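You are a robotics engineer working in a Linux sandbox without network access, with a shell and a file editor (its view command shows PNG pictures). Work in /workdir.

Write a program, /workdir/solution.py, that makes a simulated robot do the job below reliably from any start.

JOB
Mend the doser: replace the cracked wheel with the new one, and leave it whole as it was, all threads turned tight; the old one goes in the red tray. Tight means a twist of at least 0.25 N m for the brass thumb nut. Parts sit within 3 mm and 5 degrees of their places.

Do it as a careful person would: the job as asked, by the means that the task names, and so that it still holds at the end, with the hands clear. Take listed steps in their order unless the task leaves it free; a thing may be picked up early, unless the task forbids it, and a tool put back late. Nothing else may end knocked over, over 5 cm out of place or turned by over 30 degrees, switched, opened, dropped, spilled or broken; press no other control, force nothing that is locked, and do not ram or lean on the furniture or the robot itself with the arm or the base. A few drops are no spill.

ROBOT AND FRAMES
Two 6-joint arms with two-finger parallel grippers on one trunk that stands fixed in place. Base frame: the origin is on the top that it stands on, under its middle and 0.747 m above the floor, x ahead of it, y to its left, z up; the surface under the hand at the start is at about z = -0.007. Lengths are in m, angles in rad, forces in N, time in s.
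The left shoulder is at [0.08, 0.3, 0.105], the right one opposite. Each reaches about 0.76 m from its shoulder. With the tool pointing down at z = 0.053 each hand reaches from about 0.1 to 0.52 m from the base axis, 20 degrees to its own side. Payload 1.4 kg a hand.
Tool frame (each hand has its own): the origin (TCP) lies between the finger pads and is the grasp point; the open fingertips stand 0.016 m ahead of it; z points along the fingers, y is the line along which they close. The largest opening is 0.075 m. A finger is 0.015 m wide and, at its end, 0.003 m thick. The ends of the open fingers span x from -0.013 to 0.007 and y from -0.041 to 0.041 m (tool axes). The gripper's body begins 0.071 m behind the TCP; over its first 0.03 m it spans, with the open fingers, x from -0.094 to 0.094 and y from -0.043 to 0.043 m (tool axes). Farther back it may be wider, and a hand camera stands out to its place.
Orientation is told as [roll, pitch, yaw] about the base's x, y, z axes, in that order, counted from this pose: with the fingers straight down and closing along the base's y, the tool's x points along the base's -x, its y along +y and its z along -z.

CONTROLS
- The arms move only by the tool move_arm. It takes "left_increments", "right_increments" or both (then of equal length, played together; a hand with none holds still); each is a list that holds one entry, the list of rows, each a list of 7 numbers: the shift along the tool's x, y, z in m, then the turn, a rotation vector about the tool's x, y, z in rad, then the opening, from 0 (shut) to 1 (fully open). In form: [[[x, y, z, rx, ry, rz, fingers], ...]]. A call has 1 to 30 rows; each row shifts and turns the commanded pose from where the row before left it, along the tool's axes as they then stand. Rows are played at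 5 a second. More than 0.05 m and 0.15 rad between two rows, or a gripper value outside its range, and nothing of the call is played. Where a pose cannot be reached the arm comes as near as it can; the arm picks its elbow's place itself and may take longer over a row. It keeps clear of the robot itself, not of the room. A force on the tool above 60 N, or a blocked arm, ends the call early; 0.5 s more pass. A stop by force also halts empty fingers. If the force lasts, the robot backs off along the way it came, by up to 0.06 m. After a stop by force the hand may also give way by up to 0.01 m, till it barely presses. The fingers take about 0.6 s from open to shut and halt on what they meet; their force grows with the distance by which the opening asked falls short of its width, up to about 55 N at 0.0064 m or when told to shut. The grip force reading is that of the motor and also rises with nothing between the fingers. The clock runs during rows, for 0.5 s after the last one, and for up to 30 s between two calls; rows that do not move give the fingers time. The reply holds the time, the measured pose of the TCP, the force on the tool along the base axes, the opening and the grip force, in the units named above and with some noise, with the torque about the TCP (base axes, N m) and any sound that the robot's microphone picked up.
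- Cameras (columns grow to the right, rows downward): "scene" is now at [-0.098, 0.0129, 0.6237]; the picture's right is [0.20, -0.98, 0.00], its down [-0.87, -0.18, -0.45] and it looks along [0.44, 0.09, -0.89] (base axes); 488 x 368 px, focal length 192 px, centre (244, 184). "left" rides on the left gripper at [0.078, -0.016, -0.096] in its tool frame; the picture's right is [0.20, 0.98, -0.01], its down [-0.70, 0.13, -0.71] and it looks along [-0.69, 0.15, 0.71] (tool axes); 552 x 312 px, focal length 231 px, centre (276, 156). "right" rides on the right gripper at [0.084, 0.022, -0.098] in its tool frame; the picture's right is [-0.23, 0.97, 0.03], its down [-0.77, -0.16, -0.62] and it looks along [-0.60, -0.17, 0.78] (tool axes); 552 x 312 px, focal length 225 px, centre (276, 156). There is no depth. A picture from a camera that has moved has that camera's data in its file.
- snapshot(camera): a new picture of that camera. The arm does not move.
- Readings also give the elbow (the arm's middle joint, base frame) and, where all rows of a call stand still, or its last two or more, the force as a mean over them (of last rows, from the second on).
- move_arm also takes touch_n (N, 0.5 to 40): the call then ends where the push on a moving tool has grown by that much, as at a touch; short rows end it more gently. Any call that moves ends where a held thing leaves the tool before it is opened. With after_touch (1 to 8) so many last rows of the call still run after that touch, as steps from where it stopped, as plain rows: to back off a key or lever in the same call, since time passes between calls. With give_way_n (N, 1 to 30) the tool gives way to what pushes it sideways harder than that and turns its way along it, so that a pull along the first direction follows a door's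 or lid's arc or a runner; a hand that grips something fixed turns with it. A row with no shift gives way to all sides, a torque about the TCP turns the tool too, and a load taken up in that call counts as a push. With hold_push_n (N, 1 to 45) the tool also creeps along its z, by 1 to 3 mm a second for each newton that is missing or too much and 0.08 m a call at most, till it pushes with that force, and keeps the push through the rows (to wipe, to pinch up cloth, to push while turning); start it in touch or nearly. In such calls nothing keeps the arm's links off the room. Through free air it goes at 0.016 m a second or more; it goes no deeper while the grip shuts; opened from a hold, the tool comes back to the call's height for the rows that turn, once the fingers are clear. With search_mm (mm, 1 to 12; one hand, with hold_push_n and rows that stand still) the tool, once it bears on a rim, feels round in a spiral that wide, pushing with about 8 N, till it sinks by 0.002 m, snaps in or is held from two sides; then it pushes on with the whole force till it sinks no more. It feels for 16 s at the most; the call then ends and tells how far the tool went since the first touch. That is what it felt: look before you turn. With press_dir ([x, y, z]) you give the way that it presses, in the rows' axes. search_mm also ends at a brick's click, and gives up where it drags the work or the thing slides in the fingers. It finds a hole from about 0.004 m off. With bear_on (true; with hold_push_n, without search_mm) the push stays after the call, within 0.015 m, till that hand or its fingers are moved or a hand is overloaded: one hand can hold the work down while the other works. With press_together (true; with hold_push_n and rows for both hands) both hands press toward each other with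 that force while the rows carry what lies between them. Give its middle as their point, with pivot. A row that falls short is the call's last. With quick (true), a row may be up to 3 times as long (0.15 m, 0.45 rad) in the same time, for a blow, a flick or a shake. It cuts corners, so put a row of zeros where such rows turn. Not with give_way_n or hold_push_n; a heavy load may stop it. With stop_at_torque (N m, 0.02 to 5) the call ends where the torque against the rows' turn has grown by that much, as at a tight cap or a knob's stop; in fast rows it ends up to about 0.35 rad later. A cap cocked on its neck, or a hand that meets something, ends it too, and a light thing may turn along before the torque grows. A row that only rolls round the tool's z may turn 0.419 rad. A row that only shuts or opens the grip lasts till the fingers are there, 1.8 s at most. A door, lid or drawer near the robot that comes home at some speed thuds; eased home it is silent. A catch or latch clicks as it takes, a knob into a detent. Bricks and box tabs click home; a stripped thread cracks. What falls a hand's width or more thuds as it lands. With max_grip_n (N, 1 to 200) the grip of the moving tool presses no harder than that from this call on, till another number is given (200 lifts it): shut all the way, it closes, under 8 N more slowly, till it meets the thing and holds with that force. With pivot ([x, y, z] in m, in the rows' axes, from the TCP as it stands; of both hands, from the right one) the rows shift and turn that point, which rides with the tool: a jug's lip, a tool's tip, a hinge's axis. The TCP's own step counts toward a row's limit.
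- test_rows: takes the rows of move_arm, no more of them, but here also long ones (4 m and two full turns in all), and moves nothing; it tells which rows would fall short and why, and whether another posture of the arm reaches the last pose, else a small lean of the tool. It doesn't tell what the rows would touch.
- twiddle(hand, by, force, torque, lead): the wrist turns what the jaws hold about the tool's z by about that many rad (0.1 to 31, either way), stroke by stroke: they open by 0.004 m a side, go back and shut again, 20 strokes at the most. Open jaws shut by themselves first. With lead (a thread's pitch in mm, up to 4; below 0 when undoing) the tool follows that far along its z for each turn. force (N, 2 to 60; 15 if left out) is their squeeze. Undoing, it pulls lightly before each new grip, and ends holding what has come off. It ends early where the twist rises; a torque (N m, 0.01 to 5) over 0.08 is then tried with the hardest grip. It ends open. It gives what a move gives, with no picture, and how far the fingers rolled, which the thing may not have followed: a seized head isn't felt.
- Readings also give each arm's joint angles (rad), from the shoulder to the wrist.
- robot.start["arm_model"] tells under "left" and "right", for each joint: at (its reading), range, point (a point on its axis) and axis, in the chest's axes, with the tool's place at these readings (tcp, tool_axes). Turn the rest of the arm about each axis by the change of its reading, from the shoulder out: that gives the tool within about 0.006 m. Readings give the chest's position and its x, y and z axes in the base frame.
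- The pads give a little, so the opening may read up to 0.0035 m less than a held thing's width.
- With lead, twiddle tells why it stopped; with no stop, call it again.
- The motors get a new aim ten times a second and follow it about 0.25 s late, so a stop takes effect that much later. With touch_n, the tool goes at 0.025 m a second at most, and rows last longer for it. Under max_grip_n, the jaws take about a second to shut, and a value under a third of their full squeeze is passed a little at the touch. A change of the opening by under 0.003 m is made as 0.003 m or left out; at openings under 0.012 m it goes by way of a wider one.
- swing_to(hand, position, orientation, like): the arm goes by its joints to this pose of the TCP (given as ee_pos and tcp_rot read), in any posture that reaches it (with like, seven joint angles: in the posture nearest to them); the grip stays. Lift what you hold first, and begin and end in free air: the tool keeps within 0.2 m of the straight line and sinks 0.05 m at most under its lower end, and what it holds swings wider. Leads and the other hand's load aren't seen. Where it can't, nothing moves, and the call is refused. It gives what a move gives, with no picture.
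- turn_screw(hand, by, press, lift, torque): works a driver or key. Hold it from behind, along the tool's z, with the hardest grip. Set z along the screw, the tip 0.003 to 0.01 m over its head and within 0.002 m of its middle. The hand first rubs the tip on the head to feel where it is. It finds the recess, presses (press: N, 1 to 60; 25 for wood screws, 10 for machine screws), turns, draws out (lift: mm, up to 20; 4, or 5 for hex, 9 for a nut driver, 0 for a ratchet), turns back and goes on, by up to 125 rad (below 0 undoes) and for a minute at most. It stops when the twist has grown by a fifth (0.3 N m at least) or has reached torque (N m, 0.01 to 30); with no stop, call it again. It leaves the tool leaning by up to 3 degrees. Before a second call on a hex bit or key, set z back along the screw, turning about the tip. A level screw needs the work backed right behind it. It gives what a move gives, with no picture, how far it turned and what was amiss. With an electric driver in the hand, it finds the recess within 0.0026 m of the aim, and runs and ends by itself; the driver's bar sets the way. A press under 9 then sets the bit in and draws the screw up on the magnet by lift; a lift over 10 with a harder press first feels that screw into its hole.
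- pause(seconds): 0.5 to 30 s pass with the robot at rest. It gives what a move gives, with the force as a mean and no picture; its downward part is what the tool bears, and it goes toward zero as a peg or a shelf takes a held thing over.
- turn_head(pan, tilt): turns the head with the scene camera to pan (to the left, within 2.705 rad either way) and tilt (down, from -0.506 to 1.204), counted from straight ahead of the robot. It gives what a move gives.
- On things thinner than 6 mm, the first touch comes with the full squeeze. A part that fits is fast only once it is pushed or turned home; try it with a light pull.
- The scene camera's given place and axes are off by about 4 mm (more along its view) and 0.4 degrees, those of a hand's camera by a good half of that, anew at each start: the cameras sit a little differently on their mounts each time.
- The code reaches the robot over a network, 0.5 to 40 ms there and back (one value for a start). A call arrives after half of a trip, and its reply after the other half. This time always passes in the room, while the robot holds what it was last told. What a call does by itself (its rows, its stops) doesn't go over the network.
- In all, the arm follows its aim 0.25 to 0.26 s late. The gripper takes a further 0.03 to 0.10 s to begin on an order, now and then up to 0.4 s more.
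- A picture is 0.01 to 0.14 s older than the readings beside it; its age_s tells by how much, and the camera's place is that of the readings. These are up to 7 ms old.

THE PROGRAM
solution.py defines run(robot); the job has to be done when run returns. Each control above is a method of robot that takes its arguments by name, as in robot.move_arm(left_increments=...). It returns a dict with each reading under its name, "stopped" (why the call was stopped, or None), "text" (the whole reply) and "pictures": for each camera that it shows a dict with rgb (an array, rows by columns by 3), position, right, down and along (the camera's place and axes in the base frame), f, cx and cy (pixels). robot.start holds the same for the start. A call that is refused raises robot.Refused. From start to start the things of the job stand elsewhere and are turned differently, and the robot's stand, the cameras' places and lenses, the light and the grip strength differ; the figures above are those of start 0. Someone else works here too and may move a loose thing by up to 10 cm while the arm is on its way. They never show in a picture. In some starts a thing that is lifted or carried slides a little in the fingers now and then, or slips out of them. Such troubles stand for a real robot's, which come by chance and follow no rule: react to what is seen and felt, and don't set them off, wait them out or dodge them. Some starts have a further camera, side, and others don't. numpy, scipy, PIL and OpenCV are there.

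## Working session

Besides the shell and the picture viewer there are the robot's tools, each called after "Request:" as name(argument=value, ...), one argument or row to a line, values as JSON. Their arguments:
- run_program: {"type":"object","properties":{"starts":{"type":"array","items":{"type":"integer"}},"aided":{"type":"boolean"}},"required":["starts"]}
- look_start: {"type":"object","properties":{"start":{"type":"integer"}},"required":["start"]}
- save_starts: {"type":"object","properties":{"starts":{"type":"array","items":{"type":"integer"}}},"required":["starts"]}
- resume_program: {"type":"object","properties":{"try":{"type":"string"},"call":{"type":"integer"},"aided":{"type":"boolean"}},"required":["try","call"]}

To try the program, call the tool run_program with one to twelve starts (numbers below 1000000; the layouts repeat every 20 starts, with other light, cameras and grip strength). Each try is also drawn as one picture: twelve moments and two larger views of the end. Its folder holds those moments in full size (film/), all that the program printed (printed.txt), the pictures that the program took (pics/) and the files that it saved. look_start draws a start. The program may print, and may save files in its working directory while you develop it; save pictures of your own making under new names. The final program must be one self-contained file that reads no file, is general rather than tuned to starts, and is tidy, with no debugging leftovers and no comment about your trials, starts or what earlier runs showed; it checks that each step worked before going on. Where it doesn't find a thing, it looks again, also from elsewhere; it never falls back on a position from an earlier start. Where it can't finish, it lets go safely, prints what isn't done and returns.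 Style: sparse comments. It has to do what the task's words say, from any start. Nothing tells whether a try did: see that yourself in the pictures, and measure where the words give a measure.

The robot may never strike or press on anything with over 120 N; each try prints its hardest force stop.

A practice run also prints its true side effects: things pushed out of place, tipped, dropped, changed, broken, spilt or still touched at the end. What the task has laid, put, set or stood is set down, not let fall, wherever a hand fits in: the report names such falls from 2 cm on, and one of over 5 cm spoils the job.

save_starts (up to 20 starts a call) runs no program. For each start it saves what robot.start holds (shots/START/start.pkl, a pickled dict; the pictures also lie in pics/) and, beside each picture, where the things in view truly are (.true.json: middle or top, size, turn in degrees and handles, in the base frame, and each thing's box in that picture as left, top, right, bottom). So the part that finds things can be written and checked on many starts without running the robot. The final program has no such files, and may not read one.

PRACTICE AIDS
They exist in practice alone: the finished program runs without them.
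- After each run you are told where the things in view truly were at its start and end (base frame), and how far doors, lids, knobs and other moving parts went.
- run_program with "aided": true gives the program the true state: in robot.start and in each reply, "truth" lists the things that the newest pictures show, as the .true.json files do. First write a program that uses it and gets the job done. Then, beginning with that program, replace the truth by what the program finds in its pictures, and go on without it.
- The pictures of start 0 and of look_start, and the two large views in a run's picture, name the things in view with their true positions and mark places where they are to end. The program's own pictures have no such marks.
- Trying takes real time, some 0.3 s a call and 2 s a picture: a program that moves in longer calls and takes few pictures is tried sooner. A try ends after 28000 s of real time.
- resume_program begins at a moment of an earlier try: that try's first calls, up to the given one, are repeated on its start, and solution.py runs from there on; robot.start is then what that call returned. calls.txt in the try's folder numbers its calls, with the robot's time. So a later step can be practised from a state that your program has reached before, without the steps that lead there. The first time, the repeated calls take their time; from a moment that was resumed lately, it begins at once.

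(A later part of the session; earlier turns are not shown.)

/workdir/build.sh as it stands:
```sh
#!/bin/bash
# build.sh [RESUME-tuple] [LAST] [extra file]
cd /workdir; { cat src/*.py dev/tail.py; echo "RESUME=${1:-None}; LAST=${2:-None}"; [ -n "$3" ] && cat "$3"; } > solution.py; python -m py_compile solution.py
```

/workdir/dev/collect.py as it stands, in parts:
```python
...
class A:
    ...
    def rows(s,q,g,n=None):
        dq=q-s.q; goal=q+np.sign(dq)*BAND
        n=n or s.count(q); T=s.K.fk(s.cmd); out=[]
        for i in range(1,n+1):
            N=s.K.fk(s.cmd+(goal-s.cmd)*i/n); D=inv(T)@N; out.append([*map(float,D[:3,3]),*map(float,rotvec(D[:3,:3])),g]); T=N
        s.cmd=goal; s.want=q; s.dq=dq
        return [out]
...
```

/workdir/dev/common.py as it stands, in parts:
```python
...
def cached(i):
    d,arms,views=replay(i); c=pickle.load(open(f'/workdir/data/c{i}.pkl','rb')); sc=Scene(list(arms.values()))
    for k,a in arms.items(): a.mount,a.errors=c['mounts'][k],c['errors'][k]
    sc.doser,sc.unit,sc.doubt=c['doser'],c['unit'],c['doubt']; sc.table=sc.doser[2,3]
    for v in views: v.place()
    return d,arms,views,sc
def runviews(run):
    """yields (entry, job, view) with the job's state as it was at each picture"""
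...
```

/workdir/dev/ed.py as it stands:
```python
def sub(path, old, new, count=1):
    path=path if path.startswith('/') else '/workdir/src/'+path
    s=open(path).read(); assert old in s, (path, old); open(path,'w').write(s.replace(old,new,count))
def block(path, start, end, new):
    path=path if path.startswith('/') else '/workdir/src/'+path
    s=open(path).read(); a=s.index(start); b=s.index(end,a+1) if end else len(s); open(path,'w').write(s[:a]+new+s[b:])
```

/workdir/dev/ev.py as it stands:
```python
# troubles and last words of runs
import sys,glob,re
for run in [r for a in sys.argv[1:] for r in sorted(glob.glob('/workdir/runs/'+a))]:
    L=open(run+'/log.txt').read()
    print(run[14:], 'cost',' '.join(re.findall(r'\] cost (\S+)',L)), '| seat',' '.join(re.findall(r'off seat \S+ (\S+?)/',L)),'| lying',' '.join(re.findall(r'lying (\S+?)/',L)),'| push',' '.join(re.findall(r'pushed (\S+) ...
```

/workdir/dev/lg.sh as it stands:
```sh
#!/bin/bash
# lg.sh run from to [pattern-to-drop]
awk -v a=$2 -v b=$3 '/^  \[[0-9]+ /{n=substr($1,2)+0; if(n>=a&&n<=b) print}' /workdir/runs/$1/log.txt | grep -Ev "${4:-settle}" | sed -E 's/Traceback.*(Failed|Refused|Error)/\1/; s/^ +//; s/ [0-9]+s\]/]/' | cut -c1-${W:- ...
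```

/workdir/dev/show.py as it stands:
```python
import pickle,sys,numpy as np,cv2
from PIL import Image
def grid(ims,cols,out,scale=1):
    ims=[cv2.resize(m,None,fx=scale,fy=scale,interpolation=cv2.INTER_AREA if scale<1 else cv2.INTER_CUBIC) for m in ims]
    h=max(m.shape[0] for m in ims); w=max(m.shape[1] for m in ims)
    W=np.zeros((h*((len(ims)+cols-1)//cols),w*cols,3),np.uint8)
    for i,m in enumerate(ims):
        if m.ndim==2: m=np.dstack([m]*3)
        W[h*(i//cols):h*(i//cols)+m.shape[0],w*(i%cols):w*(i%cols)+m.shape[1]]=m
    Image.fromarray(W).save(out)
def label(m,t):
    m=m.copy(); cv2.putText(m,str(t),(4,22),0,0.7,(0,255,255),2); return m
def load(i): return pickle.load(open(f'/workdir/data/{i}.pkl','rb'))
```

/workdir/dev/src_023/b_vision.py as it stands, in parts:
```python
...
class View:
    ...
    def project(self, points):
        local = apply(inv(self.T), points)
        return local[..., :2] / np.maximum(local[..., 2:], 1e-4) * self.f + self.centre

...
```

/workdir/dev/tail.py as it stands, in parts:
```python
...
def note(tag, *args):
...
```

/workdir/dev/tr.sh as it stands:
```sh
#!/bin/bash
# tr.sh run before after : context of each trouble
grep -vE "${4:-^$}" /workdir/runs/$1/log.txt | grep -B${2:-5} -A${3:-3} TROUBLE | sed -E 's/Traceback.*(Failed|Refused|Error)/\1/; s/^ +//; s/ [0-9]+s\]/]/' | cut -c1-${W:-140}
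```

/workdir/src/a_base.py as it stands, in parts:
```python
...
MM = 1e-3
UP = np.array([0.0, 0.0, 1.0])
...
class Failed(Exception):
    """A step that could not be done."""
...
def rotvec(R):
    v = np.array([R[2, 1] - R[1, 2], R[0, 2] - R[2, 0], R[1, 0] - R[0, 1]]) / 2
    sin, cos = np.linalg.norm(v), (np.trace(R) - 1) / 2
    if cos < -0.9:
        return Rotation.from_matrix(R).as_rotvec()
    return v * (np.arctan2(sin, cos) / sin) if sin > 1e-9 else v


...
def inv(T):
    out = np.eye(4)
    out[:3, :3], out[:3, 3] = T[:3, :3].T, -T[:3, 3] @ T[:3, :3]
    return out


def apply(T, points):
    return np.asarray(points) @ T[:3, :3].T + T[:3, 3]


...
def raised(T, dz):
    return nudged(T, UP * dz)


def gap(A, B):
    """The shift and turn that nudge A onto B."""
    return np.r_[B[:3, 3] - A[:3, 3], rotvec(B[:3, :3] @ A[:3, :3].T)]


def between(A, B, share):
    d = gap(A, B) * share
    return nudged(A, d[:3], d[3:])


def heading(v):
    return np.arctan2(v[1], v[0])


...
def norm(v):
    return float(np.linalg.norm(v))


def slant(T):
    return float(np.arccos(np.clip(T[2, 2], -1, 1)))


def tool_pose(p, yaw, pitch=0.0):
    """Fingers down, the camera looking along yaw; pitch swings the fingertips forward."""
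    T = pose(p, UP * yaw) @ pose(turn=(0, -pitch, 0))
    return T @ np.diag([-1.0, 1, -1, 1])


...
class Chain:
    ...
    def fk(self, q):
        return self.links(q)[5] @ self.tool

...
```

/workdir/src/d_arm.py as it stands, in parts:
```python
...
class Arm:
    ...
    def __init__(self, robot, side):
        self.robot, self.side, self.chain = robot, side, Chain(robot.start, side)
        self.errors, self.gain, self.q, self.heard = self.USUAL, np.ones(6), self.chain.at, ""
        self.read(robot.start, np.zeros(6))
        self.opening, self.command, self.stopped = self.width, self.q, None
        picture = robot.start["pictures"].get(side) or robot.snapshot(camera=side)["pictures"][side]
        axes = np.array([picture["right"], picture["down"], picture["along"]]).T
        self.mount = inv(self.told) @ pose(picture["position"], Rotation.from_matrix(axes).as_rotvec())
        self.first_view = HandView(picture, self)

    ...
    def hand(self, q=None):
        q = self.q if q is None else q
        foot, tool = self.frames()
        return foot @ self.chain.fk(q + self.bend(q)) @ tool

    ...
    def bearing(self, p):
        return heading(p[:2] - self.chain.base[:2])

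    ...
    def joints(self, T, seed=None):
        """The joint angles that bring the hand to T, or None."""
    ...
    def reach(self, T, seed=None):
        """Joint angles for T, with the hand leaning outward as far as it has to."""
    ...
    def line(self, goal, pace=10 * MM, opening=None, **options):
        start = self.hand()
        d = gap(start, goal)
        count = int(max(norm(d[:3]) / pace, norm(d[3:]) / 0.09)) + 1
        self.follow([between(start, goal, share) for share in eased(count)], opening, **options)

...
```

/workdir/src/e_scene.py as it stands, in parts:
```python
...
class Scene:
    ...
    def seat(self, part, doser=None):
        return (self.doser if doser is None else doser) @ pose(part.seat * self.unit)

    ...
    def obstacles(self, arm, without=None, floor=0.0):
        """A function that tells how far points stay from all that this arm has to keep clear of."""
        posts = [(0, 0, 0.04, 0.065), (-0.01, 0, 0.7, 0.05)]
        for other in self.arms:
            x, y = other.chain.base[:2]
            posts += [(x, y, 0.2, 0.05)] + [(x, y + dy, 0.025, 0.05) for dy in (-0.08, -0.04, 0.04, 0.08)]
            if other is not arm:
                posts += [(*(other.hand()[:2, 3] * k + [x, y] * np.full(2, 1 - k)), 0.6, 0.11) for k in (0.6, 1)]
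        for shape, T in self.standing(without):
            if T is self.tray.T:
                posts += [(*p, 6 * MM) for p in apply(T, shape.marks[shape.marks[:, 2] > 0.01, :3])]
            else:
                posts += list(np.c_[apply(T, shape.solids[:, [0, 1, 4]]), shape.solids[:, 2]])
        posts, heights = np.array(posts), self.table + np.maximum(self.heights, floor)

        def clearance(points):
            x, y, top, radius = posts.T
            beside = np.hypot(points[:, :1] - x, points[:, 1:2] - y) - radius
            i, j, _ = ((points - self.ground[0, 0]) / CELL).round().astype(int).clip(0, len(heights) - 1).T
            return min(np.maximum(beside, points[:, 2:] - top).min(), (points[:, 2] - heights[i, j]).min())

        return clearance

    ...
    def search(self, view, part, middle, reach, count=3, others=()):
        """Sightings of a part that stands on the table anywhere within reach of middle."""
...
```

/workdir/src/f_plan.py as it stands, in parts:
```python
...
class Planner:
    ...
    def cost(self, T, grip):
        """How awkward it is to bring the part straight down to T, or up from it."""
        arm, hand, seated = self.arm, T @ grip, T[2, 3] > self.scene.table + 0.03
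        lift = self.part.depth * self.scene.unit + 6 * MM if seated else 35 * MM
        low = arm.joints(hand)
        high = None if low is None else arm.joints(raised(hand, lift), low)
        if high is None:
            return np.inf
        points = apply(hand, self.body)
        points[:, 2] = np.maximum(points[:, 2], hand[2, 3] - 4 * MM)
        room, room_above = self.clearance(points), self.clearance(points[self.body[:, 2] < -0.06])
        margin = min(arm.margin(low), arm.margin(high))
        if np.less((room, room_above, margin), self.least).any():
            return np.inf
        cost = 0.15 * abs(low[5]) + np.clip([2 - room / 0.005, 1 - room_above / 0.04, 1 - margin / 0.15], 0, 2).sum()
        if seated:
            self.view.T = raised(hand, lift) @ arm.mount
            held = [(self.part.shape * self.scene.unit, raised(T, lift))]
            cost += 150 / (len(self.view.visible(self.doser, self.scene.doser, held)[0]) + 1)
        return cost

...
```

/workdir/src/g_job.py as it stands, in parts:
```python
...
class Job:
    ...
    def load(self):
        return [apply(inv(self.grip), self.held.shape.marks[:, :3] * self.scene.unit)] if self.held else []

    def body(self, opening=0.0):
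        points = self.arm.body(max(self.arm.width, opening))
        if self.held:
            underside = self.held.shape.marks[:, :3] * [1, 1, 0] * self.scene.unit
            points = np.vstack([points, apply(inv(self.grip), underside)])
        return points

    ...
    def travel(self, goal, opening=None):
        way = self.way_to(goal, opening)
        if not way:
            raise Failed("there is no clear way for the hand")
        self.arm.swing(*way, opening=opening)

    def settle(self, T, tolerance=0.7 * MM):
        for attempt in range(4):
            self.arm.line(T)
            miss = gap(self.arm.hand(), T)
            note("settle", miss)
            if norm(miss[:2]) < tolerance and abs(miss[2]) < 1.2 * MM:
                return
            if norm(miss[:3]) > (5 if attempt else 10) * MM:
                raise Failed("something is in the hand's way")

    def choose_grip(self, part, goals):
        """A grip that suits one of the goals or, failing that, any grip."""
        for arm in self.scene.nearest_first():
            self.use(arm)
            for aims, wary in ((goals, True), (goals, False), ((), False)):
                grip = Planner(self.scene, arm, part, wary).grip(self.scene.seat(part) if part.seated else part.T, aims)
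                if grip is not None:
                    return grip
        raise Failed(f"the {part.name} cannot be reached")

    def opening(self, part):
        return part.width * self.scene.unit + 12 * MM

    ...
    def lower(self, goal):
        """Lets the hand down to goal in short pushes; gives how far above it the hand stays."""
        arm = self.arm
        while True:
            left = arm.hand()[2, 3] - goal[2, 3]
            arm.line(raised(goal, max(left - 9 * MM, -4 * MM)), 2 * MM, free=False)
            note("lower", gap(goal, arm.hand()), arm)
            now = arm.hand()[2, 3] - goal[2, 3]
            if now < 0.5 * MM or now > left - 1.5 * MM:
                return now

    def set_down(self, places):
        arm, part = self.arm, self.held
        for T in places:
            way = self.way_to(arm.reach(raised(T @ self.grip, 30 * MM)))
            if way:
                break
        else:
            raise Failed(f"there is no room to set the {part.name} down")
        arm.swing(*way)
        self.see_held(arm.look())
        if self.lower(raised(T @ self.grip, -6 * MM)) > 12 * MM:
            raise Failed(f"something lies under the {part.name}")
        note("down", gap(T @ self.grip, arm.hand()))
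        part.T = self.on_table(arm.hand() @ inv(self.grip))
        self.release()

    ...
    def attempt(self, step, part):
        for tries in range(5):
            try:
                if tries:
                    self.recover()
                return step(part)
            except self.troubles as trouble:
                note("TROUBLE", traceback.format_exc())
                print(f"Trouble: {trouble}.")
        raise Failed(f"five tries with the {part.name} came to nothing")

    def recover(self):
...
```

```bash
cd /workdir/dev; python ev.py '028_*'; W=260 ./tr.sh 028_start103 4 1 | head -14; W=130 ./tr.sh 028_start101 7 1;  W=130 ./tr.sh 028_start118 7 12; W=130 ./lg.sh 028_start106 30 50; W=130 ./lg.sh 028_start106 505 560 | tail -32 | head -24
```

```text
028_start100 cost 0.0 1.1 0.9 0.6 0.6 0.4 | seat 0.90 0.74 0.73 0.84 0.76 | lying 0.93 0.66 0.87 0.87 0.71 | push 21 snap
028_start101 cost 0.3 1.1 0.9 0.7 0.5 1.4 | seat 0.84 0.62 0.88 0.88 0.73 | lying 0.87 0.75 0.87 0.88 0.72 | push 35 snap
028_start103 cost 0.0 1.5 1.0 0.9 0.6 | seat 0.86 0.68 0.79 0.81 | lying 0.92 0.78 0.88 0.94 0.74 0.76 0.74 0.75 0.76 | push  NOSNAP
028_start105 cost 0.3 1.0 1.0 0.6 0.5 0.4 | seat 0.83 0.74 0.77 0.82 0.75 | lying 0.86 0.15 0.72 0.84 0.83 0.78 | push 14 snap
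028_start106 cost 0.0 1.3 1.1 0.8 0.5 0.9 | seat 0.77 0.52 0.81 0.74 0.69 | lying 0.76 0.70 0.82 0.80 0.01 0.71 | push 42 snap
028_start107 cost 0.1 0.8 1.1 0.6 0.6 0.4 | seat 0.76 0.73 0.81 0.81 0.72 | lying 0.80 0.60 0.82 0.86 0.65 | push 14 snap
028_start112 cost 0.3 2.1 1.4 0.9 0.6 1.0 | seat 0.87 0.61 0.65 0.83 0.82 0.80 | lying 0.87 0.71 0.86 0.85 0.77 | push 28 snap
028_start115 cost 0.0 1.1 0.9 0.6 0.5 0.3 | seat 0.86 0.76 0.87 0.89 0.74 | lying 0.94 0.76 0.83 0.91 0.70 | push 35 snap
028_start116 cost 0.2 0.9 1.0 0.6 0.6 0.4 | seat 0.80 0.58 0.76 0.88 0.66 | lying 0.85 0.63 0.81 0.88 0.67 | push 28 snap
028_start117 cost 0.6 1.6 1.1 0.8 0.6 1.3 | seat 0.86 0.82 0.84 0.81 0.73 | lying 0.92 0.75 0.91 0.80 0.74 | push 14 snap
028_start118 cost 0.3 0.2 1.3 1.4 0.7 0.6 1.3 | seat 0.89 0.73 0.74 0.85 0.73 | lying 0.91 0.66 0.94 0.87 0.78 | push 35 snap
028_start119 cost 0.0 0.8 0.9 0.8 0.6 0.4 | seat 0.88 0.69 0.78 0.86 0.78 | lying 0.94 0.73 0.84 0.90 0.76 | push 42 snap
[543] off seat 0.65/414/0.2 0.81/63/0.4 [ 0. -0.1 0.1 -1.2 3.9 0. ] 1.0
[543] === step 9 put_on knob
[545] lying 0.74/85/0.4 [-1.2 0.9 0. -0.3 0.5 -1.4]
[546] TEXT ["left hand out of reach, approached as far as the arm can: row 4 (row 4: the arm would meet the robot's body; short by 0.009 m and 0.0 rad)"]
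[546] TROUBLE Failed: the left arm was stopped: out of reach
[549] spot red tray 0.77/84/2.0
[551] spot cracked wheel 0.79/160/3.2 0.17/199/1.4 0.10/201/1.3
[553] spot knob 0.76/86/0.2 0.32/79/1.3 0.13/86/1.8
[555] lying 0.76/85/0.5 [-0.1 -1. 0.3 -0.8 0.7 0.3]
[556] TEXT ["left hand out of reach, approached as far as the arm can: row 4 (row 4: the arm would meet the robot's body; short by 0.005 m and 0.0 rad)"]
[556] TROUBLE Failed: the left arm was stopped: out of reach
[559] spot red tray 0.74/84/2.9
[561] spot cracked wheel 0.78/166/3.3 0.14/201/2.4 0.09/198/0.6
[563] spot knob 0.74/86/0.4 0.29/79/1.4 0.10/86/0.8
[369] settle [ 0.8 -0.3 1. 1. -1.1 -1.6]
[370] closed 22.5 [ -0.9 0.1 -1.2 1.5 2.9 2712.4]
[371] turned [ 1.7 -1.2 -0.1] 3.7 F[3.1 4.5 3.8] T[ 4. -31. 15.] w22.5
[374] settle [ 0.7 -1.3 -0.1 -4.1 -2. -2.5]
[375] settle [-0.6 2.6 2.4 4.7 -6.8 1.8]
[376] settle [ 1.1 1.8 1.8 9.3 -3.8 -0.2]
[377] settle [ -1.8 -3.9 -3.1 -18.7 10.6 0.7]
[377] TROUBLE Failed: something is in the hand's way
[380] spot red tray 0.84/85/2.5
[232] lift 0 [ 0.1 0.1 53.6 -0.3 0.1 -0.6] F[ 0.3 -0.8 -3.2] T[ 6. -3. -1.] w22.4
[233] lift 0 [-0.7 -0.6 58.9 -2.4 2.4 -0.9] F[-1.1 -2.3 -3. ] T[ 5. -5. 3.] w22.4
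[234] held 0.83/162/0.6 0.83/162/0.3 0.83/162/0.6 [ 0.9 0. 0.2 0.6 -3.2 0. ]
[236] spot red tray 0.81/75/1.9
[236] cost 0.3
[238] held 0.94/162/0.6 0.94/162/0.3 0.94/162/0.6 [ 0.8 0.3 0.3 2.2 -3.7 0.5]
[239] lower [ 1.5 4.2 25.2 18.5 -7.2 3. ] F[0.4 2.3 0.3] T[-9. -4. 4.] w22.4
[239] TROUBLE Failed: something lies under the cracked wheel
[242] spot red tray 0.85/72/2.1
[244] spot new wheel 0.88/209/1.9
[246] spot cover 0.73/222/2.3 0.45/98/1.5 0.31/196/5.0
[248] spot left thumb nut 0.89/64/0.4 0.28/53/0.4 0.23/64/4.5
[250] spot right thumb nut 0.87/64/0.5 0.30/46/1.3 0.18/64/0.4
[252] spot knob 0.82/82/0.8 0.29/80/2.0
[254] spot red tray 0.81/74/1.9
[254] cost 0.2
[256] held 0.94/162/0.6 0.94/162/0.3 0.94/162/0.6 [ 0.8 0.3 0.3 2.1 -4. 0.5]
[257] lower [-0.2 -2.1 15.6 -5.3 -2.2 1.2] F[2.7 9.1 0.7] T[-5. -2. 0.] w22.4
[258] lower [ 0.6 -0.6 7.7 2.6 -7.1 -2.6] F[1.3 6.2 2.5] T[-14. 7. 2.] w22.4
[259] lower [ 0. -0.7 7.6 11.3 -6.8 5.7] F[0.7 4.4 3.9] T[-25. 2. -4.] w22.4
[31] doser 0.60/409/1.0 [-1.1 0.3 -0. 1.1 1.5 -2.1]
[31] spot red tray 0.87/70/2.5 0.79/62/3.2 0.24/96/1.8 0.66/79/2.9 0.27/90/0.2 0.72/73/2.3 0.26/80/1.4 0.76/51/4.4 0.26/61/1.4 0.1
[31] spot new wheel 0.72/130/2.2 0.67/212/2.0 0.73/207/2.2 0.72/163/2.1
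[31] === step 0 take_off knob
[33] doser 0.70/476/1.3 [ 1.2 -0.7 -0.2 -2.3 -2.7 3.5]
[38] closed 30.4 [-0.7 0.2 -0.2 0.6 1.3 -0.3]
[39] lift 0 [ 0.5 -0.1 0.5 5.9 11.4 0.2] F[ -7.6 2.5 -12.7] T[ -6. -63. 6.] w30.4
[40] lift 5 [ 0.6 -0.1 1.1 6. 11.4 0. ] F[ -3.5 0.2 -14.5] T[ 23. -43. 4.] w30.4
[41] TEXT ['heard: pop']
[41] lift 10 [ 8.8 -4. 38.9 -35.6 -79.4 -0.3] F[-2.7 2. -4.4] T[ 2. -3. -2.] w30.4
[42] held 0.59/43/1.3 0.86/45/1.2 0.86/45/1.2 [ 2.2 -1.9 -2. 7.6 6.5 0.6]
[44] held 0.59/44/1.3 0.86/45/1.3 0.86/45/1.3 [ 0.6 -2.6 -2.2 11.4 1.8 0. ]
[45] lower [ 0.1 0.8 24.6 5.6 4.6 2.3] F[ 0.4 -2.8 2.1] T[8. 5. 2.] w30.4
[46] lower [-0. 0.7 13.4 6.4 5.1 1.4] F[1.8 2. 0.7] T[ 4. 5. -4.] w30.4
[47] lower [ 0. -0.4 4.3 4.8 3.6 -0.8] F[ 0.7 -0.9 3. ] T[5. 6. 3.] w30.4
[48] lower [-0.1 -0.3 3.9 5. 3.7 -0.9] F[-0.4 0.9 10.9] T[21. 15. 2.] w30.4
[48] down [-0.1 -0.3 -2.1 5. 3.7 -0.9]
[50] === step 1 take_off left thumb nut
[507] twist 410.0 [ 0.6 -0.6 -0. ] F[-3.8 1.5 -0.4] T[35. 28. 41.] w23.6
[509] twist 480.0 [ 0.9 -0.5 0.1] F[-3.2 1.9 -0.2] T[40. 33. 48.] w23.6
[511] twist 600.0 [ 0.9 -0.5 0.3] F[-3.8 1.7 0.7] T[40. 9. 60.] w23.6
[514] off seat 0.64/396/2.1 0.74/63/0.7 [ 0.1 0.1 -0.1 -10.1 8.5 -0. ] 0.9
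[514] === step 9 put_on knob
[516] lying 0.01/78/0.3 [ 1. -0.5 0. -0.1 0. 0.2]
[516] spot knob 0.62/43/3.1 0.08/78/0.6
[518] lying 0.71/80/0.6 [ 0.2 -0. -0.5 0. 0.1 -0. ]
[523] closed 30.2 [ 1. -1.5 1.4 -2.9 -2.3 0.1]
[525] held 0.69/46/0.8 0.85/45/1.1 0.85/45/1.1 [ 0.4 -1.5 -1.8 21.4 3.9 0. ]
[525] cost 0.9
[527] held 0.76/45/1.0 0.87/45/0.9 0.87/45/0.9 [ 1.1 -0.9 -1.5 12.3 12.4 -0.1]
[527] doser 0.67/401/0.8 [ 0.2 -0.2 -0.1 -3.4 1. -0.2]
[527] over [ 1.7 -1.1 -3. 2.2 1.7 -1.8]
[532] held 0.77/45/0.8 0.85/45/0.8 0.85/45/0.8 [ 0.9 -0.8 -1.3 11.3 11.8 -0.1]
[532] doser 0.66/401/1.3 [ 0.1 -1.4 -0.1 -4.8 1. -2.6]
[532] over [ 0.5 -0.9 1.2 -1.8 -4. -1.4]
[534] held 0.75/45/0.9 0.86/45/0.9 0.86/45/0.9 [ 1. -0.8 -1.4 12.9 12.9 -0.1]
[534] doser 0.66/394/1.0 [ 0.3 -0.9 -0.1 -4.2 -0.3 -1.1]
[534] over [-0. 0.1 0.5 -1.5 -3.5 0.7]
[535] lower [ 0.5 -0.3 9. 0.1 0.9 -0.4] F[ 5.2 -2. 1.4] T[ 4. 11. 3.] w30.2
[536] lower [ 1. -0.5 0.6 -0.6 -0.7 -0.6] F[ 3.6 -1.4 0.4] T[-3. 3. 3.] w30.2
[537] lower [ 0.7 -0.4 -0.6 -3.8 -7.2 -0.7] F[ 4.2 -2.4 3.1] T[8. 7. 2.] w30.2
[543] lower [-0.8 0.3 3.2 -0.4 1. 1.1] F[ 4.5 -1.9 6.5] T[ 5. 14. 6.] w0.0
```

```bash
cd /workdir/dev; cat > a_.py <<'EOF'
from common import *
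ims=[]
for run,name in (('028_start106','black doser knob'),('028_start105','doser cover')):
    last=None
    for e,job,v in runviews(run):
        for t in e['truth']:
            if t['name']==name and (t['centre'],t['yaw'])!=last: last=(t['centre'],t['yaw']); print(e['call'],last,t['tilt'],end='; ')
        K=job.scene.knob
        if job.held is K or e['call'] in (33,518):
            T=v.hand@inv(job.grip) if job.held is K else job.scene.seat(K) if K.seated else K.T
            c=v.project(apply(T,(0,0,0.015))).astype(int); m=v.rgb[max(c[1]-50,0):c[1]+50,c[0]-50:c[0]+50]
            ims.append(label(cv2.resize((255*(m/255.)**0.5).astype(np.uint8),None,fx=3,fy=3,interpolation=cv2.INTER_CUBIC),e['call']))
    print()
grid(ims[:5]+ims[-5:],5,'/tmp/o.png')
EOF
python a_.py
```

```text
4 ([0.378, 0.15, 0.097], -136.0) 0; 42 ([0.387, 0.146, 0.136], -135.0) 6; 44 ([0.202, 0.079, 0.037], -170.0) 2; 52 ([0.201, 0.08, 0.006], -170.0) 0; 133 ([0.164, 0.116, 0.006], -164.0) 0; 525 ([0.164, 0.116, 0.02], -164.0) 0; 527 ([0.375, 0.152, 0.121], -129.0) 1; 532 ([0.376, 0.151, 0.117], -129.0) 1; 534 ([0.377, 0.151, 0.118], -130.0) 1; 553 ([0.378, 0.15, 0.097], -129.0) 0; 
4 ([0.31, -0.322, 0.091], 142.0) 0; 198 ([0.31, -0.322, 0.091], 141.0) 0; 219 ([0.309, -0.322, 0.134], 142.0) 0; 221 ([0.198, -0.002, 0.05], 170.0) 1; 229 ([0.205, 0.003, 0.024], 169.0) 0; 280 ([0.296, -0.013, 0.024], 170.0) 0; 289 ([0.296, -0.013, 0.033], 171.0) 0; 291 ([0.309, -0.322, 0.134], 141.0) 0; 294 ([0.309, -0.323, 0.117], 141.0) 0; 300 ([0.31, -0.322, 0.091], 141.0) 0; 
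```

View /tmp/o.png

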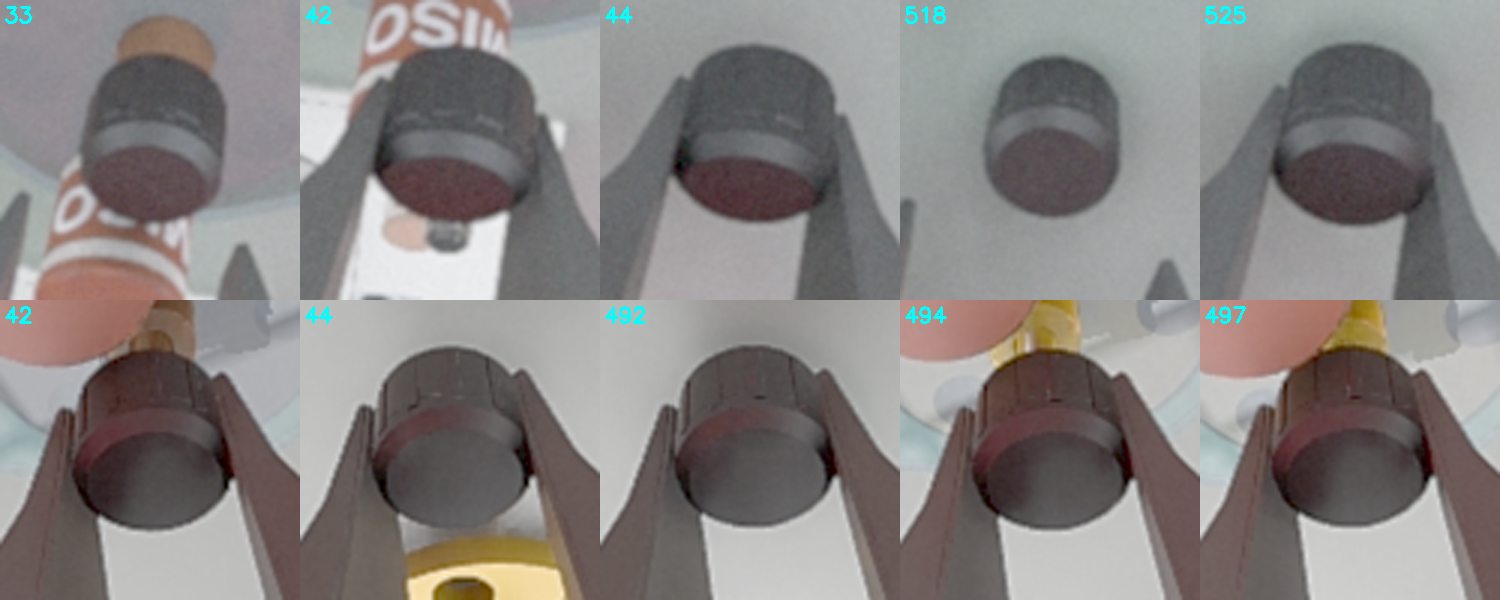

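```bash
cd /workdir; cat > dev/x5.py <<'EOF'
def experiment(job):
    sc,a,P=job.scene,job.arm,job.scene.knob; out=[]
    grip=job.choose_grip(P,[sc.seat(P)]); H=P.T@grip; note('grip',H[:3,3],a.joints(H)/1000,heading(-H[:3,0])/1000,(np.pi-slant(H))/1000)
    job.travel(a.reach(tool_pose((0.2,0.1,0.16),-0.9)),job.opening(P)); T0=a.chain.fk(a.command); rng=np.random.default_rng(0)
    while len(out)<900:
        p=np.array([rng.uniform(-0.02,0.22),rng.uniform(-0.1,0.33),rng.choice([0.012,0.03,0.06,0.12])])
        H=tool_pose(p,a.bearing(p)+rng.uniform(-2,2),rng.choice([0,0,0.3,-0.3])); q=a.joints(H)
        if q is None: continue
        T=a.chain.fk(q); D=inv(T0)@T
        try: r=a.robot.test_rows(left_increments=[[[*map(float,D[:3,3]),*map(float,rotvec(D[:3,:3])),0.6]]])['text']
        except Exception as e: r='EXC '+str(e)
        out.append((q,T,r))
    pickle.dump(out,open('probe.pkl','wb'))
EOF
./build.sh "('028_start103',9)" None dev/x5.py
```

```text
(no output)
```

Request:
resume_program(
  try="028_start103",
  call=543,
  aided=true,
)

```text
start 103: the program ran to its end; ended at 783 s after 902 calls; force stops 0; side effects: none; picture: runs/029_start103/film.png
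truly, at the start (base frame, m): doser cover middle [0.199, 0.229, 0.087], turned -97.0 degrees; red tray top [0.232, 0.502, -0.005], turned -96.0 degrees; leaflet middle [0.481, 0.301, 0.131], turned -111.0 degrees; red tray middle [0.232, 0.502, 0.003], turned -96.0 degrees; sealed noodle cup middle [0.471, -0.622, 0.301], turned -95.0 degrees
truly, at the end (base frame, m): new wheel middle [0.199, 0.229, 0.064], turned -157.0 degrees; doser cover middle [0.199, 0.228, 0.087], turned -97.0 degrees; brass thumb nut middle [0.207, 0.306, 0.073], turned 164.0 degrees; brass thumb nut middle [0.189, 0.151, 0.073], turned -113.0 degrees; cracked wheel middle [0.231, 0.499, 0.012], turned -46.0 degrees; red tray top [0.232, 0.502, -0.005], turned -96.0 degrees; sealed noodle cup middle [0.471, -0.622, 0.301], turned -95.0 degrees; leaflet middle [0.481, 0.301, 0.131], turned -111.0 degrees; red tray middle [0.232, 0.502, 0.003], turned -96.0 degrees; sealed noodle cup middle [0.451, -0.788, 0.301], turned -95.0 degrees
CRASH: SystemError('experiment over')
calls 902 pics 1 clock 768.9 real 61
```

```bash
cd /workdir/dev; grep '] grip' ../runs/029_start103/log.txt; cat > a_.py <<'EOF'
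from common import *
import re,collections
O=pickle.load(open('../runs/029_start103/probe.pkl','rb'))
print(*collections.Counter(re.sub(r'-?[\d.]+','N',r)[:130] for _,_,r in O).most_common(6),sep='\n')
d,arms,views,sc=cached(3); a=arms['left']; body=a.body(0.045)
bad=np.array(["body" in r for _,_,r in O]); print(bad.mean())
F=[]
for q,T,r in O:
    P=apply(T,body); 
    def c(x,y,top,rad): return np.maximum(np.hypot(P[:,0]-x,P[:,1]-y)-rad,P[:,2]-top).min()
    F.append([c(0,0,0.04,0.065),c(-0.01,0,0.7,0.05),c(0.06,0.3,0.2,0.05),min(c(0.06,0.3+dy,0.025,0.05) for dy in(-.08,-.04,.04,.08))])
F=np.array(F)*1e3; ok=F.min(1)>0
for k in np.where(bad&ok)[0][:45]:
    q,T,r=O[k]; print((T[:3,3]*1e3).round(),'yaw %.1f p%.1f'%(heading(-T[:3,0]),np.pi-slant(T)),F[k].round(),q,re.findall(r'short by (\S+)',r))
print((bad&ok).sum(),ok.sum(),(~bad&~ok).sum())
EOF
python a_.py
```

```text
  [1 0s] grip [ 70.3 111.1 10.6] [ 1.5 -0.1 2.4 0.8 1.5 0.6] -0.9 0.0
('every row is in reach', 486)
("left hand would fall short: row N (row N: the arm would meet the robot's body; short by N m and N rad; no clear posture reaches th", 369)
("left hand would fall short: row N (row N: the arm would meet the robot's body; short by N m and N rad; another posture of the arm ", 43)
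('left hand would fall short: row N (row N: joint N at its end (N is at the shoulder); short by N m and N rad; another posture of th', 1)
('left hand would fall short: row N (row N: the arm would meet the other arm; short by N m and N rad; no clear posture reaches the l', 1)
0.4577777777777778
[-55. 254.  15.] yaw -1.0 p0.3 [71. 85. 13.  7.] [ 2.03 -0.51  2.72  0.97  1.29  1.05] ['0.142']
[  48. -125.   40.] yaw -0.1 p0.3 [ 27.  18. 315. 235.] [1.61 0.51 1.51 0.98 1.84 1.48] ['0.116']
[-13. 180.  36.] yaw -0.1 p0.3 [72. 88. 18.  5.] [ 1.4  -0.61  2.69  1.04  1.26  1.29] ['0.041']
[ -35. -117.   23.] yaw -3.0 p0.4 [ 15.   4. 288. 209.] [ 1.77  0.5   1.6   0.82  1.27 -1.18] ['0.121']
[152. 226.  67.] yaw -2.1 p0.4 [136. 155.   7.  23.] [ 0.59 -0.78  2.52  1.25  1.25 -1.42] ['0.008']
[-48. 343.  58.] yaw 1.3 p0.2 [172. 187.  17.  30.] [-2.16 -0.46  2.5   1.2   1.78 -0.83] ['0.19']
[   5. -110.   20.] yaw -0.5 p0.1 [ 10.  14. 305. 225.] [1.6  0.57 1.5  0.95 1.55 1.05] ['0.121']
[-49. 233.  11.] yaw -1.5 p0.2 [56. 70. 39. 17.] [ 2.12 -0.21  2.55  0.94  1.37  0.61] ['0.129']
[ -37. -113.   68.] yaw 3.1 p0.1 [ 25.   6. 307. 227.] [ 1.89  0.54  1.36  1.12  1.55 -1.29] ['0.027']
[-57. 344.  66.] yaw 1.0 p0.1 [156. 168.  12.  38.] [-2.44 -0.73  2.53  1.24  1.56 -1.48] ['0.193']
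[-58. 237.  16.] yaw -1.9 p0.1 [75. 88. 27. 28.] [ 2.44 -0.46  2.61  0.88  1.55  0.58] ['0.12']
[-59. 137.  14.] yaw 2.6 p0.3 [62. 47. 97. 51.] [ 2.61 -0.1   2.45  0.81  1.83 -1.12] ['0.148']
[153. 326.  27.] yaw 1.4 p0.2 [196. 216.  10.  14.] [-0.84 -0.37  2.59  1.09  1.39  0.53] ['0.08']
[-45. 122.  15.] yaw -2.2 p0.1 [14.  5. 19. 59.] [ 2.12 -0.09  2.35  0.77  1.55 -0.13] ['0.082']
[-42. 155.   8.] yaw -2.5 p0.2 [39. 49. 18. 63.] [ 2.29  0.1   2.26  0.97  1.62 -0.24] ['0.111']
[-59. 109.  16.] yaw -2.9 p0.1 [23. 23. 59. 59.] [ 2.24 -0.06  2.33  0.77  1.55 -0.7 ] ['0.107']
[  1. 157.  40.] yaw 0.2 p0.1 [52. 66. 22. 11.] [ 1.66 -0.65  2.62  1.06  1.55  1.85] ['0.011']
[-35. 124.  63.] yaw -2.7 p0.1 [34. 28. 22. 66.] [ 2.17 -0.21  2.25  1.    1.55 -0.56] ['0.069']
[ -48. -104.   69.] yaw 2.9 p0.1 [ 23.   1. 309. 232.] [ 1.93  0.49  1.44  1.1   1.55 -1.44] ['0.131']
[ 28. 175.  64.] yaw 3.0 p0.1 [73. 87. 21. 20.] [ 2.12 -0.64  2.5   1.18  1.55 -1.18] ['0.022']
[-58.  72. 122.] yaw 2.8 p0.3 [ 65.   2. 147. 108.] [ 2.37 -0.03  1.93  1.25  1.83 -1.16] ['0.116']
[-67. 244.  22.] yaw -2.1 p0.4 [105. 117.  10.  32.] [ 2.74 -0.76  2.71  0.83  1.72  0.56] ['0.178']
[  30. -116.   70.] yaw -0.1 p0.3 [ 27.   5. 307. 227.] [1.65 0.46 1.46 1.1  1.85 1.55] ['0.118']
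[  32. -123.   22.] yaw -0.2 p0.1 [ 21.  28. 313. 234.] [1.53 0.57 1.51 0.95 1.55 1.29] ['0.106']
[134. 204.  33.] yaw -2.1 p0.1 [ 89. 109.  12.   1.] [ 1.17 -0.6   2.6   1.03  1.55 -0.88] ['0.005']
[-35. 216.  37.] yaw 2.2 p0.3 [59. 80. 16. 17.] [ 2.34 -0.7   2.61  1.14  1.26 -1.68] ['0.089']
[-64. 149.  28.] yaw 2.9 p0.2 [67. 76. 65. 69.] [ 2.58 -0.01  2.29  0.97  1.76 -0.76] ['0.141']
[-47. 236.  33.] yaw -1.9 p0.1 [72. 86. 15. 24.] [ 2.4  -0.52  2.56  0.99  1.55  0.51] ['0.104']
[ 62. 178.  57.] yaw -0.7 p0.2 [67. 87. 27. 15.] [ 1.18 -0.26  2.38  1.18  1.41  0.44] ['0.019']
[201. 302.  20.] yaw -1.0 p0.4 [225. 247.  19.  31.] [-0.08 -0.69  2.69  0.88  1.3  -1.01] ['0.115']
[ 30. -98.  68.] yaw -0.4 p0.1 [ 15.   3. 289. 209.] [1.54 0.46 1.48 1.09 1.55 1.14] ['0.08']
[144. 247.  29.] yaw 0.8 p0.3 [125. 144.   1.   8.] [-0.13 -0.45  2.63  1.1   1.35  0.69] ['0.024']
[  2. 135.  21.] yaw 0.1 p0.1 [31. 45. 49. 10.] [ 1.64 -0.5   2.63  0.9   1.55  1.76] ['0.004']
[155. 242.  17.] yaw 0.8 p0.1 [ 93. 114.   2.  13.] [ 0.17 -0.67  2.7   1.01  1.55  1.01] ['0.019']
[170. 323.  35.] yaw -1.6 p0.1 [194. 213.   1.  27.] [ 0.16 -0.78  2.66  1.16  1.55 -1.45] ['0.062']
[-55.  75.  15.] yaw 2.7 p0.3 [  9.   2. 145.  84.] [ 2.38  0.06  2.29  0.78  1.84 -1.23] ['0.153']
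[ 93. 173.  63.] yaw -2.3 p0.1 [78. 60.  9. 19.] [ 1.52 -0.54  2.46  1.12  1.55 -0.77] ['0.005']
[-30. 199.  18.] yaw -1.0 p0.1 [46. 51. 25.  5.] [ 1.99 -0.54  2.65  0.93  1.55  1.04] ['0.077']
[-29. 203.  36.] yaw -1.0 p0.1 [62. 55. 21. 10.] [ 1.99 -0.59  2.59  1.03  1.55  1.04] ['0.075']
[-18. 218.  28.] yaw 2.5 p0.2 [110. 129.  12.   6.] [ 2.96 -0.44  2.61  1.06  1.78 -0.83] ['0.104']
[-28.  92.  60.] yaw 3.0 p0.2 [  6.   7. 107.  73.] [ 2.3  -0.01  2.16  1.06  1.8  -0.94] ['0.099']
[167. 327.  63.] yaw -1.0 p0.1 [214. 235.   2.  33.] [ 0.05 -0.68  2.51  1.21  1.55 -0.95] ['0.032']
[ 75. -73.  69.] yaw -0.0 p0.3 [ 20.   1. 264. 184.] [1.54 0.29 1.7  1.02 1.85 1.5 ] ['0.069']
[174. 304.  32.] yaw -1.1 p0.1 [193. 214.   7.  34.] [ 0.24 -0.63  2.61  1.06  1.55 -0.9 ] ['0.088']
44 402 130
```

```bash
cd /workdir/dev; cat > a_.py <<'EOF'
from common import *
import re,collections
O=pickle.load(open('../runs/029_start103/probe.pkl','rb'))
d,arms,views,sc=cached(3); a=arms['left']; body=a.body(0.045)
S=pickle.load(open('../runs/028_start103/states.pkl','rb'))[9]; a.errors=S['arms'][0]['errors']; print(a.errors[:6]*1e3)
T0=a.chain.fk(a.reach(tool_pose((0.2,0.1,0.16),-0.9))); rows=[]
for q,T,r in O:
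    if 'body' not in r: continue
    s=float(re.findall(r'short by (\S+)',r)[0]); C=between(T0,T,1-s/norm(gap(T0,T)[:3])); P=apply(C,body)
    def c(x,y,top,rad): return np.maximum(np.hypot(P[:,0]-x,P[:,1]-y)-rad,P[:,2]-top).min()
    F=np.array([c(0,0,0.04,0.065),c(-0.01,0,0.7,0.05),c(0.06,0.3,0.2,0.05),min(c(0.06,0.3+dy,0.025,0.05) for dy in(-.08,-.04,.04,.08))])*1e3
    rows.append((F.min(),F.argmin(),C,F,s))
print([np.percentile([r[0] for r in rows if r[1]==k] or [0],[10,50,90,100]).round() for k in range(4)])
for m,k,C,F,s in sorted(rows,key=lambda r:-r[0])[:16]: print((C[:3,3]*1e3).round(),'yaw %.1f p%.1f'%(heading(-C[:3,0]),np.pi-slant(C)),F.round(),s,'cam',((C@a.mount)[:3,3]*1e3).round())
H=tool_pose((0.0703,0.1111,0.0106),-0.9); C=a.chain.fk(a.joints(H)); P=apply(C,body); print(C[:3,3]*1e3,(C@a.mount)[:3,3]*1e3,c(0,0,0.04,0.065)*1e3,c(-0.01,0,0.7,0.05)*1e3,c(0.06,0.3,0.2,0.05)*1e3)
ims=[v.rgb for e,job,v in runviews('028_start103') if e['call'] in (545,553)]+[np.array(Image.open(f).convert('RGB')) for f in sorted(glob.glob('../runs/028_start103/film/*'))[-1:]]
grid(ims,3,'/tmp/o.png')
EOF
python a_.py
```

```text
[  3.24  -1.48 -15.73 118.06  18.57   7.61]
[array([-7., -6.,  1.,  4.]), array([-48., -33., -16.,   4.]), array([-35., -18.,  10.,  30.]), array([-4.,  9., 26., 28.])]
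[ 53. 164.  73.] yaw -2.9 p0.3 [70. 50. 30. 30.] 0.074 cam [154. 214. 143.]
[ 83. 171.  72.] yaw -0.4 p0.1 [ 85. 101.  29.  28.] 0.097 cam [ -2. 197. 170.]
[ 75. 166.  71.] yaw -0.4 p0.1 [80. 94. 31. 27.] 0.096 cam [ -8. 193. 170.]
[ 45. 165.  75.] yaw -3.0 p0.1 [69. 67. 27. 31.] 0.022 cam [132. 201. 167.]
[ 29. 170.  70.] yaw -0.9 p0.1 [64. 42. 33. 26.] 0.075 cam [-32. 235. 167.]
[ 75. 168.  68.] yaw -0.8 p0.2 [70. 87. 27. 26.] 0.019 cam [ 20. 202. 183.]
[ 33. 174.  76.] yaw -3.1 p0.3 [75. 71. 26. 33.] 0.089 cam [142. 202. 145.]
[ 45. 163.  65.] yaw -2.9 p0.1 [62. 53. 28. 21.] 0.059 cam [129. 212. 155.]
[ 88. 179.  66.] yaw -0.5 p0.1 [ 91. 111.  20.  22.] 0.086 cam [  6. 217. 162.]
[ 44. 170.  72.] yaw -0.9 p0.3 [73. 57. 20. 27.] 0.072 cam [-27. 249. 150.]
[106. 191.  63.] yaw -0.3 p0.2 [113. 128.  23.  20.] 0.06 cam [ 37. 201. 175.]
[ 48. 179.  78.] yaw -0.9 p0.1 [66. 58. 17. 35.] 0.142 cam [ -4. 230. 189.]
[ 95. 188.  76.] yaw -0.5 p0.1 [103. 122.  15.  33.] 0.093 cam [ 27. 215. 186.]
[148. 228.  43.] yaw 0.6 p0.2 [117. 125.  14.  17.] 0.024 cam [104. 186. 160.]
[136. 209.  67.] yaw 0.6 p0.2 [82. 56. 14. 23.] 0.055 cam [ 54. 142. 146.]
[162. 257.  65.] yaw 0.7 p0.2 [140. 150.  14.  30.] 0.08 cam [114. 208. 178.]
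[42.44 88.   14.93] [-22.43 152.42 110.39] -4.189802426517258 2.886850349547249 86.72517386521399
```

View /tmp/o.png

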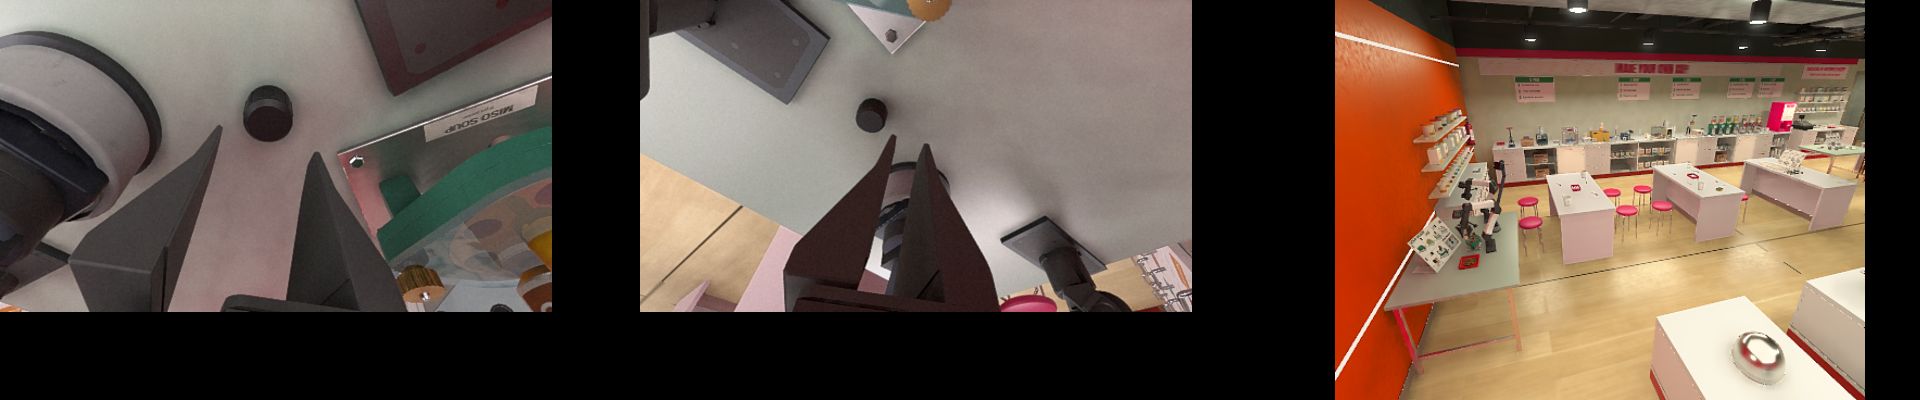

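```bash
cd /workdir/dev; cat > e_.py <<'EOF'
from ed import *
sub('e_scene.py','''        posts = [(0, 0, 0.04, 0.065), (-0.01, 0, 0.7, 0.05)]
''','''        # The robot keeps off its trunk by its readings, so the trunk also counts where they put it.
        q = arm.reach(tool_pose((0.08, 0.25 * arm.chain.base[1], 0.03), arm.bearing(UP)))
        dx, dy = (arm.hand(q) - arm.chain.fk(q))[:2, 3]
        posts = [(0, 0, 0.04, 0.065), (-0.01, 0, 0.7, 0.05), (dx, dy, 0.045, 0.07), (dx - 0.01, dy, 0.7, 0.04)]
''')
sub('d_arm.py','''        self.opening, self.command, self.stopped = self.width, self.q, None
''','''        self.opening, self.command, self.stopped, self.bad_postures = self.width, self.q, None, []
''')
sub('f_plan.py','''        if seated:
            self.view.T''','''        cost += sum(2 * np.exp(-norm(low - q) ** 2 / 0.3) for q in arm.bad_postures)
        if seated:
            self.view.T''')
sub('g_job.py','''                print(f"Trouble: {trouble}.")
''','''                print(f"Trouble: {trouble}.")
                self.arm.bad_postures.append(self.arm.q)
''')
block('g_job.py','    def settle(','    def choose_grip(','''    def settle(self, T, tolerance=0.7 * MM):
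        before = 0.0
        for tries in range(7):
            self.arm.line(T)
            miss = gap(self.arm.hand(), T)
            note("settle", miss)
            if max(norm(miss[:2]) / tolerance, abs(miss[2]) / (1.2 * MM)) < 1 + 0.15 * tries ** 2:
                return
            if norm(miss[:3]) > 12 * MM or min(norm(miss[:3]), before) > 5 * MM:
                break
            before = norm(miss[:3])
        raise Failed("something is in the hand's way")

''')
block('g_job.py','''        arm = self.arm
        while True:
            left = arm.hand()''','    def set_down(','''        arm, left, stalls = self.arm, gap(goal, self.arm.hand())[2], 0
        while left > 0.5 * MM and stalls < 2:
            arm.line(raised(goal, max(left - (9 + 4 * stalls) * MM, -4 * MM)), 2 * MM, free=False)
            note("lower", gap(goal, arm.hand()), arm)
            before, left = left, gap(goal, arm.hand())[2]
            stalls = stalls + 1 if left > before - 1.5 * MM else 0
        return left

''')
EOF
python e_.py; cd ..; ./build.sh "('028_start103',9)"; cd dev; cat > a_.py <<'EOF'
from common import *
import re
R=[]
for run in sorted(glob.glob('/workdir/runs/02[378]_*')):
    S=pickle.load(open(run+'/states.pkl','rb')); s=S[max(S)]; n=int(re.search(r'start(\d+)',run)[1]); R.append((n%20,n,(s['arms'][s['arm']]['errors'][3:6]*1e3).round().astype(int).tolist()))
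print(sorted(R))
EOF
python a_.py
```

```text
[(0, 100, [28, 17, -38]), (1, 41, [35, 18, 88]), (1, 101, [31, 19, 87]), (2, 22, [46, 27, -20]), (3, 23, [115, 17, 5]), (3, 103, [118, 19, 8]), (4, 24, [33, 4, 24]), (5, 105, [-4, 29, 84]), (6, 46, [-16, -10, 26]), (6, 106, [-21, -10, 27]), (7, 107, [39, 13, -16]), (8, 28, [84, -27, -22]), (9, 29, [92, 20, 6]), (10, 30, [33, -8, 23]), (11, 31, [-11, 10, -2]), (11, 51, [-13, 11, -4]), (12, 32, [1, 6, 18]), (12, 52, [5, 7, 17]), (12, 112, [2, 4, 16]), (13, 33, [-79, -8, -63]), (14, 34, [-22, -62, -2]), (15, 35, [-7, -5, -10]), (15, 115, [-9, -5, -10]), (16, 116, [10, -16, -24]), (17, 117, [-56, -21, -32]), (18, 118, [7, -23, -19]), (19, 59, [13, 23, 37]), (19, 119, [18, 25, 39])]
```

Request:
resume_program(
  try="028_start103",
  call=543,
  aided=true,
)

```text
start 103: the program ran to its end; ended at 915 s after 83 calls; force stops 0; side effects: none; picture: runs/030_start103/film.png
truly, at the start (base frame, m): doser cover middle [0.199, 0.229, 0.087], turned -97.0 degrees; red tray top [0.232, 0.502, -0.005], turned -96.0 degrees; leaflet middle [0.481, 0.301, 0.131], turned -111.0 degrees; red tray middle [0.232, 0.502, 0.003], turned -96.0 degrees; sealed noodle cup middle [0.471, -0.622, 0.301], turned -95.0 degrees
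truly, at the end (base frame, m): doser cover middle [0.199, 0.228, 0.087], turned -97.0 degrees; black doser knob middle [0.067, 0.116, 0.003], turned 10.0 degrees; cracked wheel middle [0.231, 0.499, 0.012], turned -46.0 degrees; red tray top [0.232, 0.502, -0.005], turned -96.0 degrees; red tray middle [0.232, 0.502, 0.003], turned -96.0 degrees; leaflet middle [0.481, 0.301, 0.131], turned -111.0 degrees; sealed noodle cup middle [0.471, -0.622, 0.301], turned -95.0 degrees
Trouble: there is no clear way for the hand.
Trouble: the red tray is not in sight.
Trouble: something is in the hand's way.
Trouble: something is in the hand's way.
Trouble: something is in the hand's way.
Stopped: five tries with the knob came to nothing.
Not done: put on the knob.
calls 83 pics 37 clock 915.4 real 143
```

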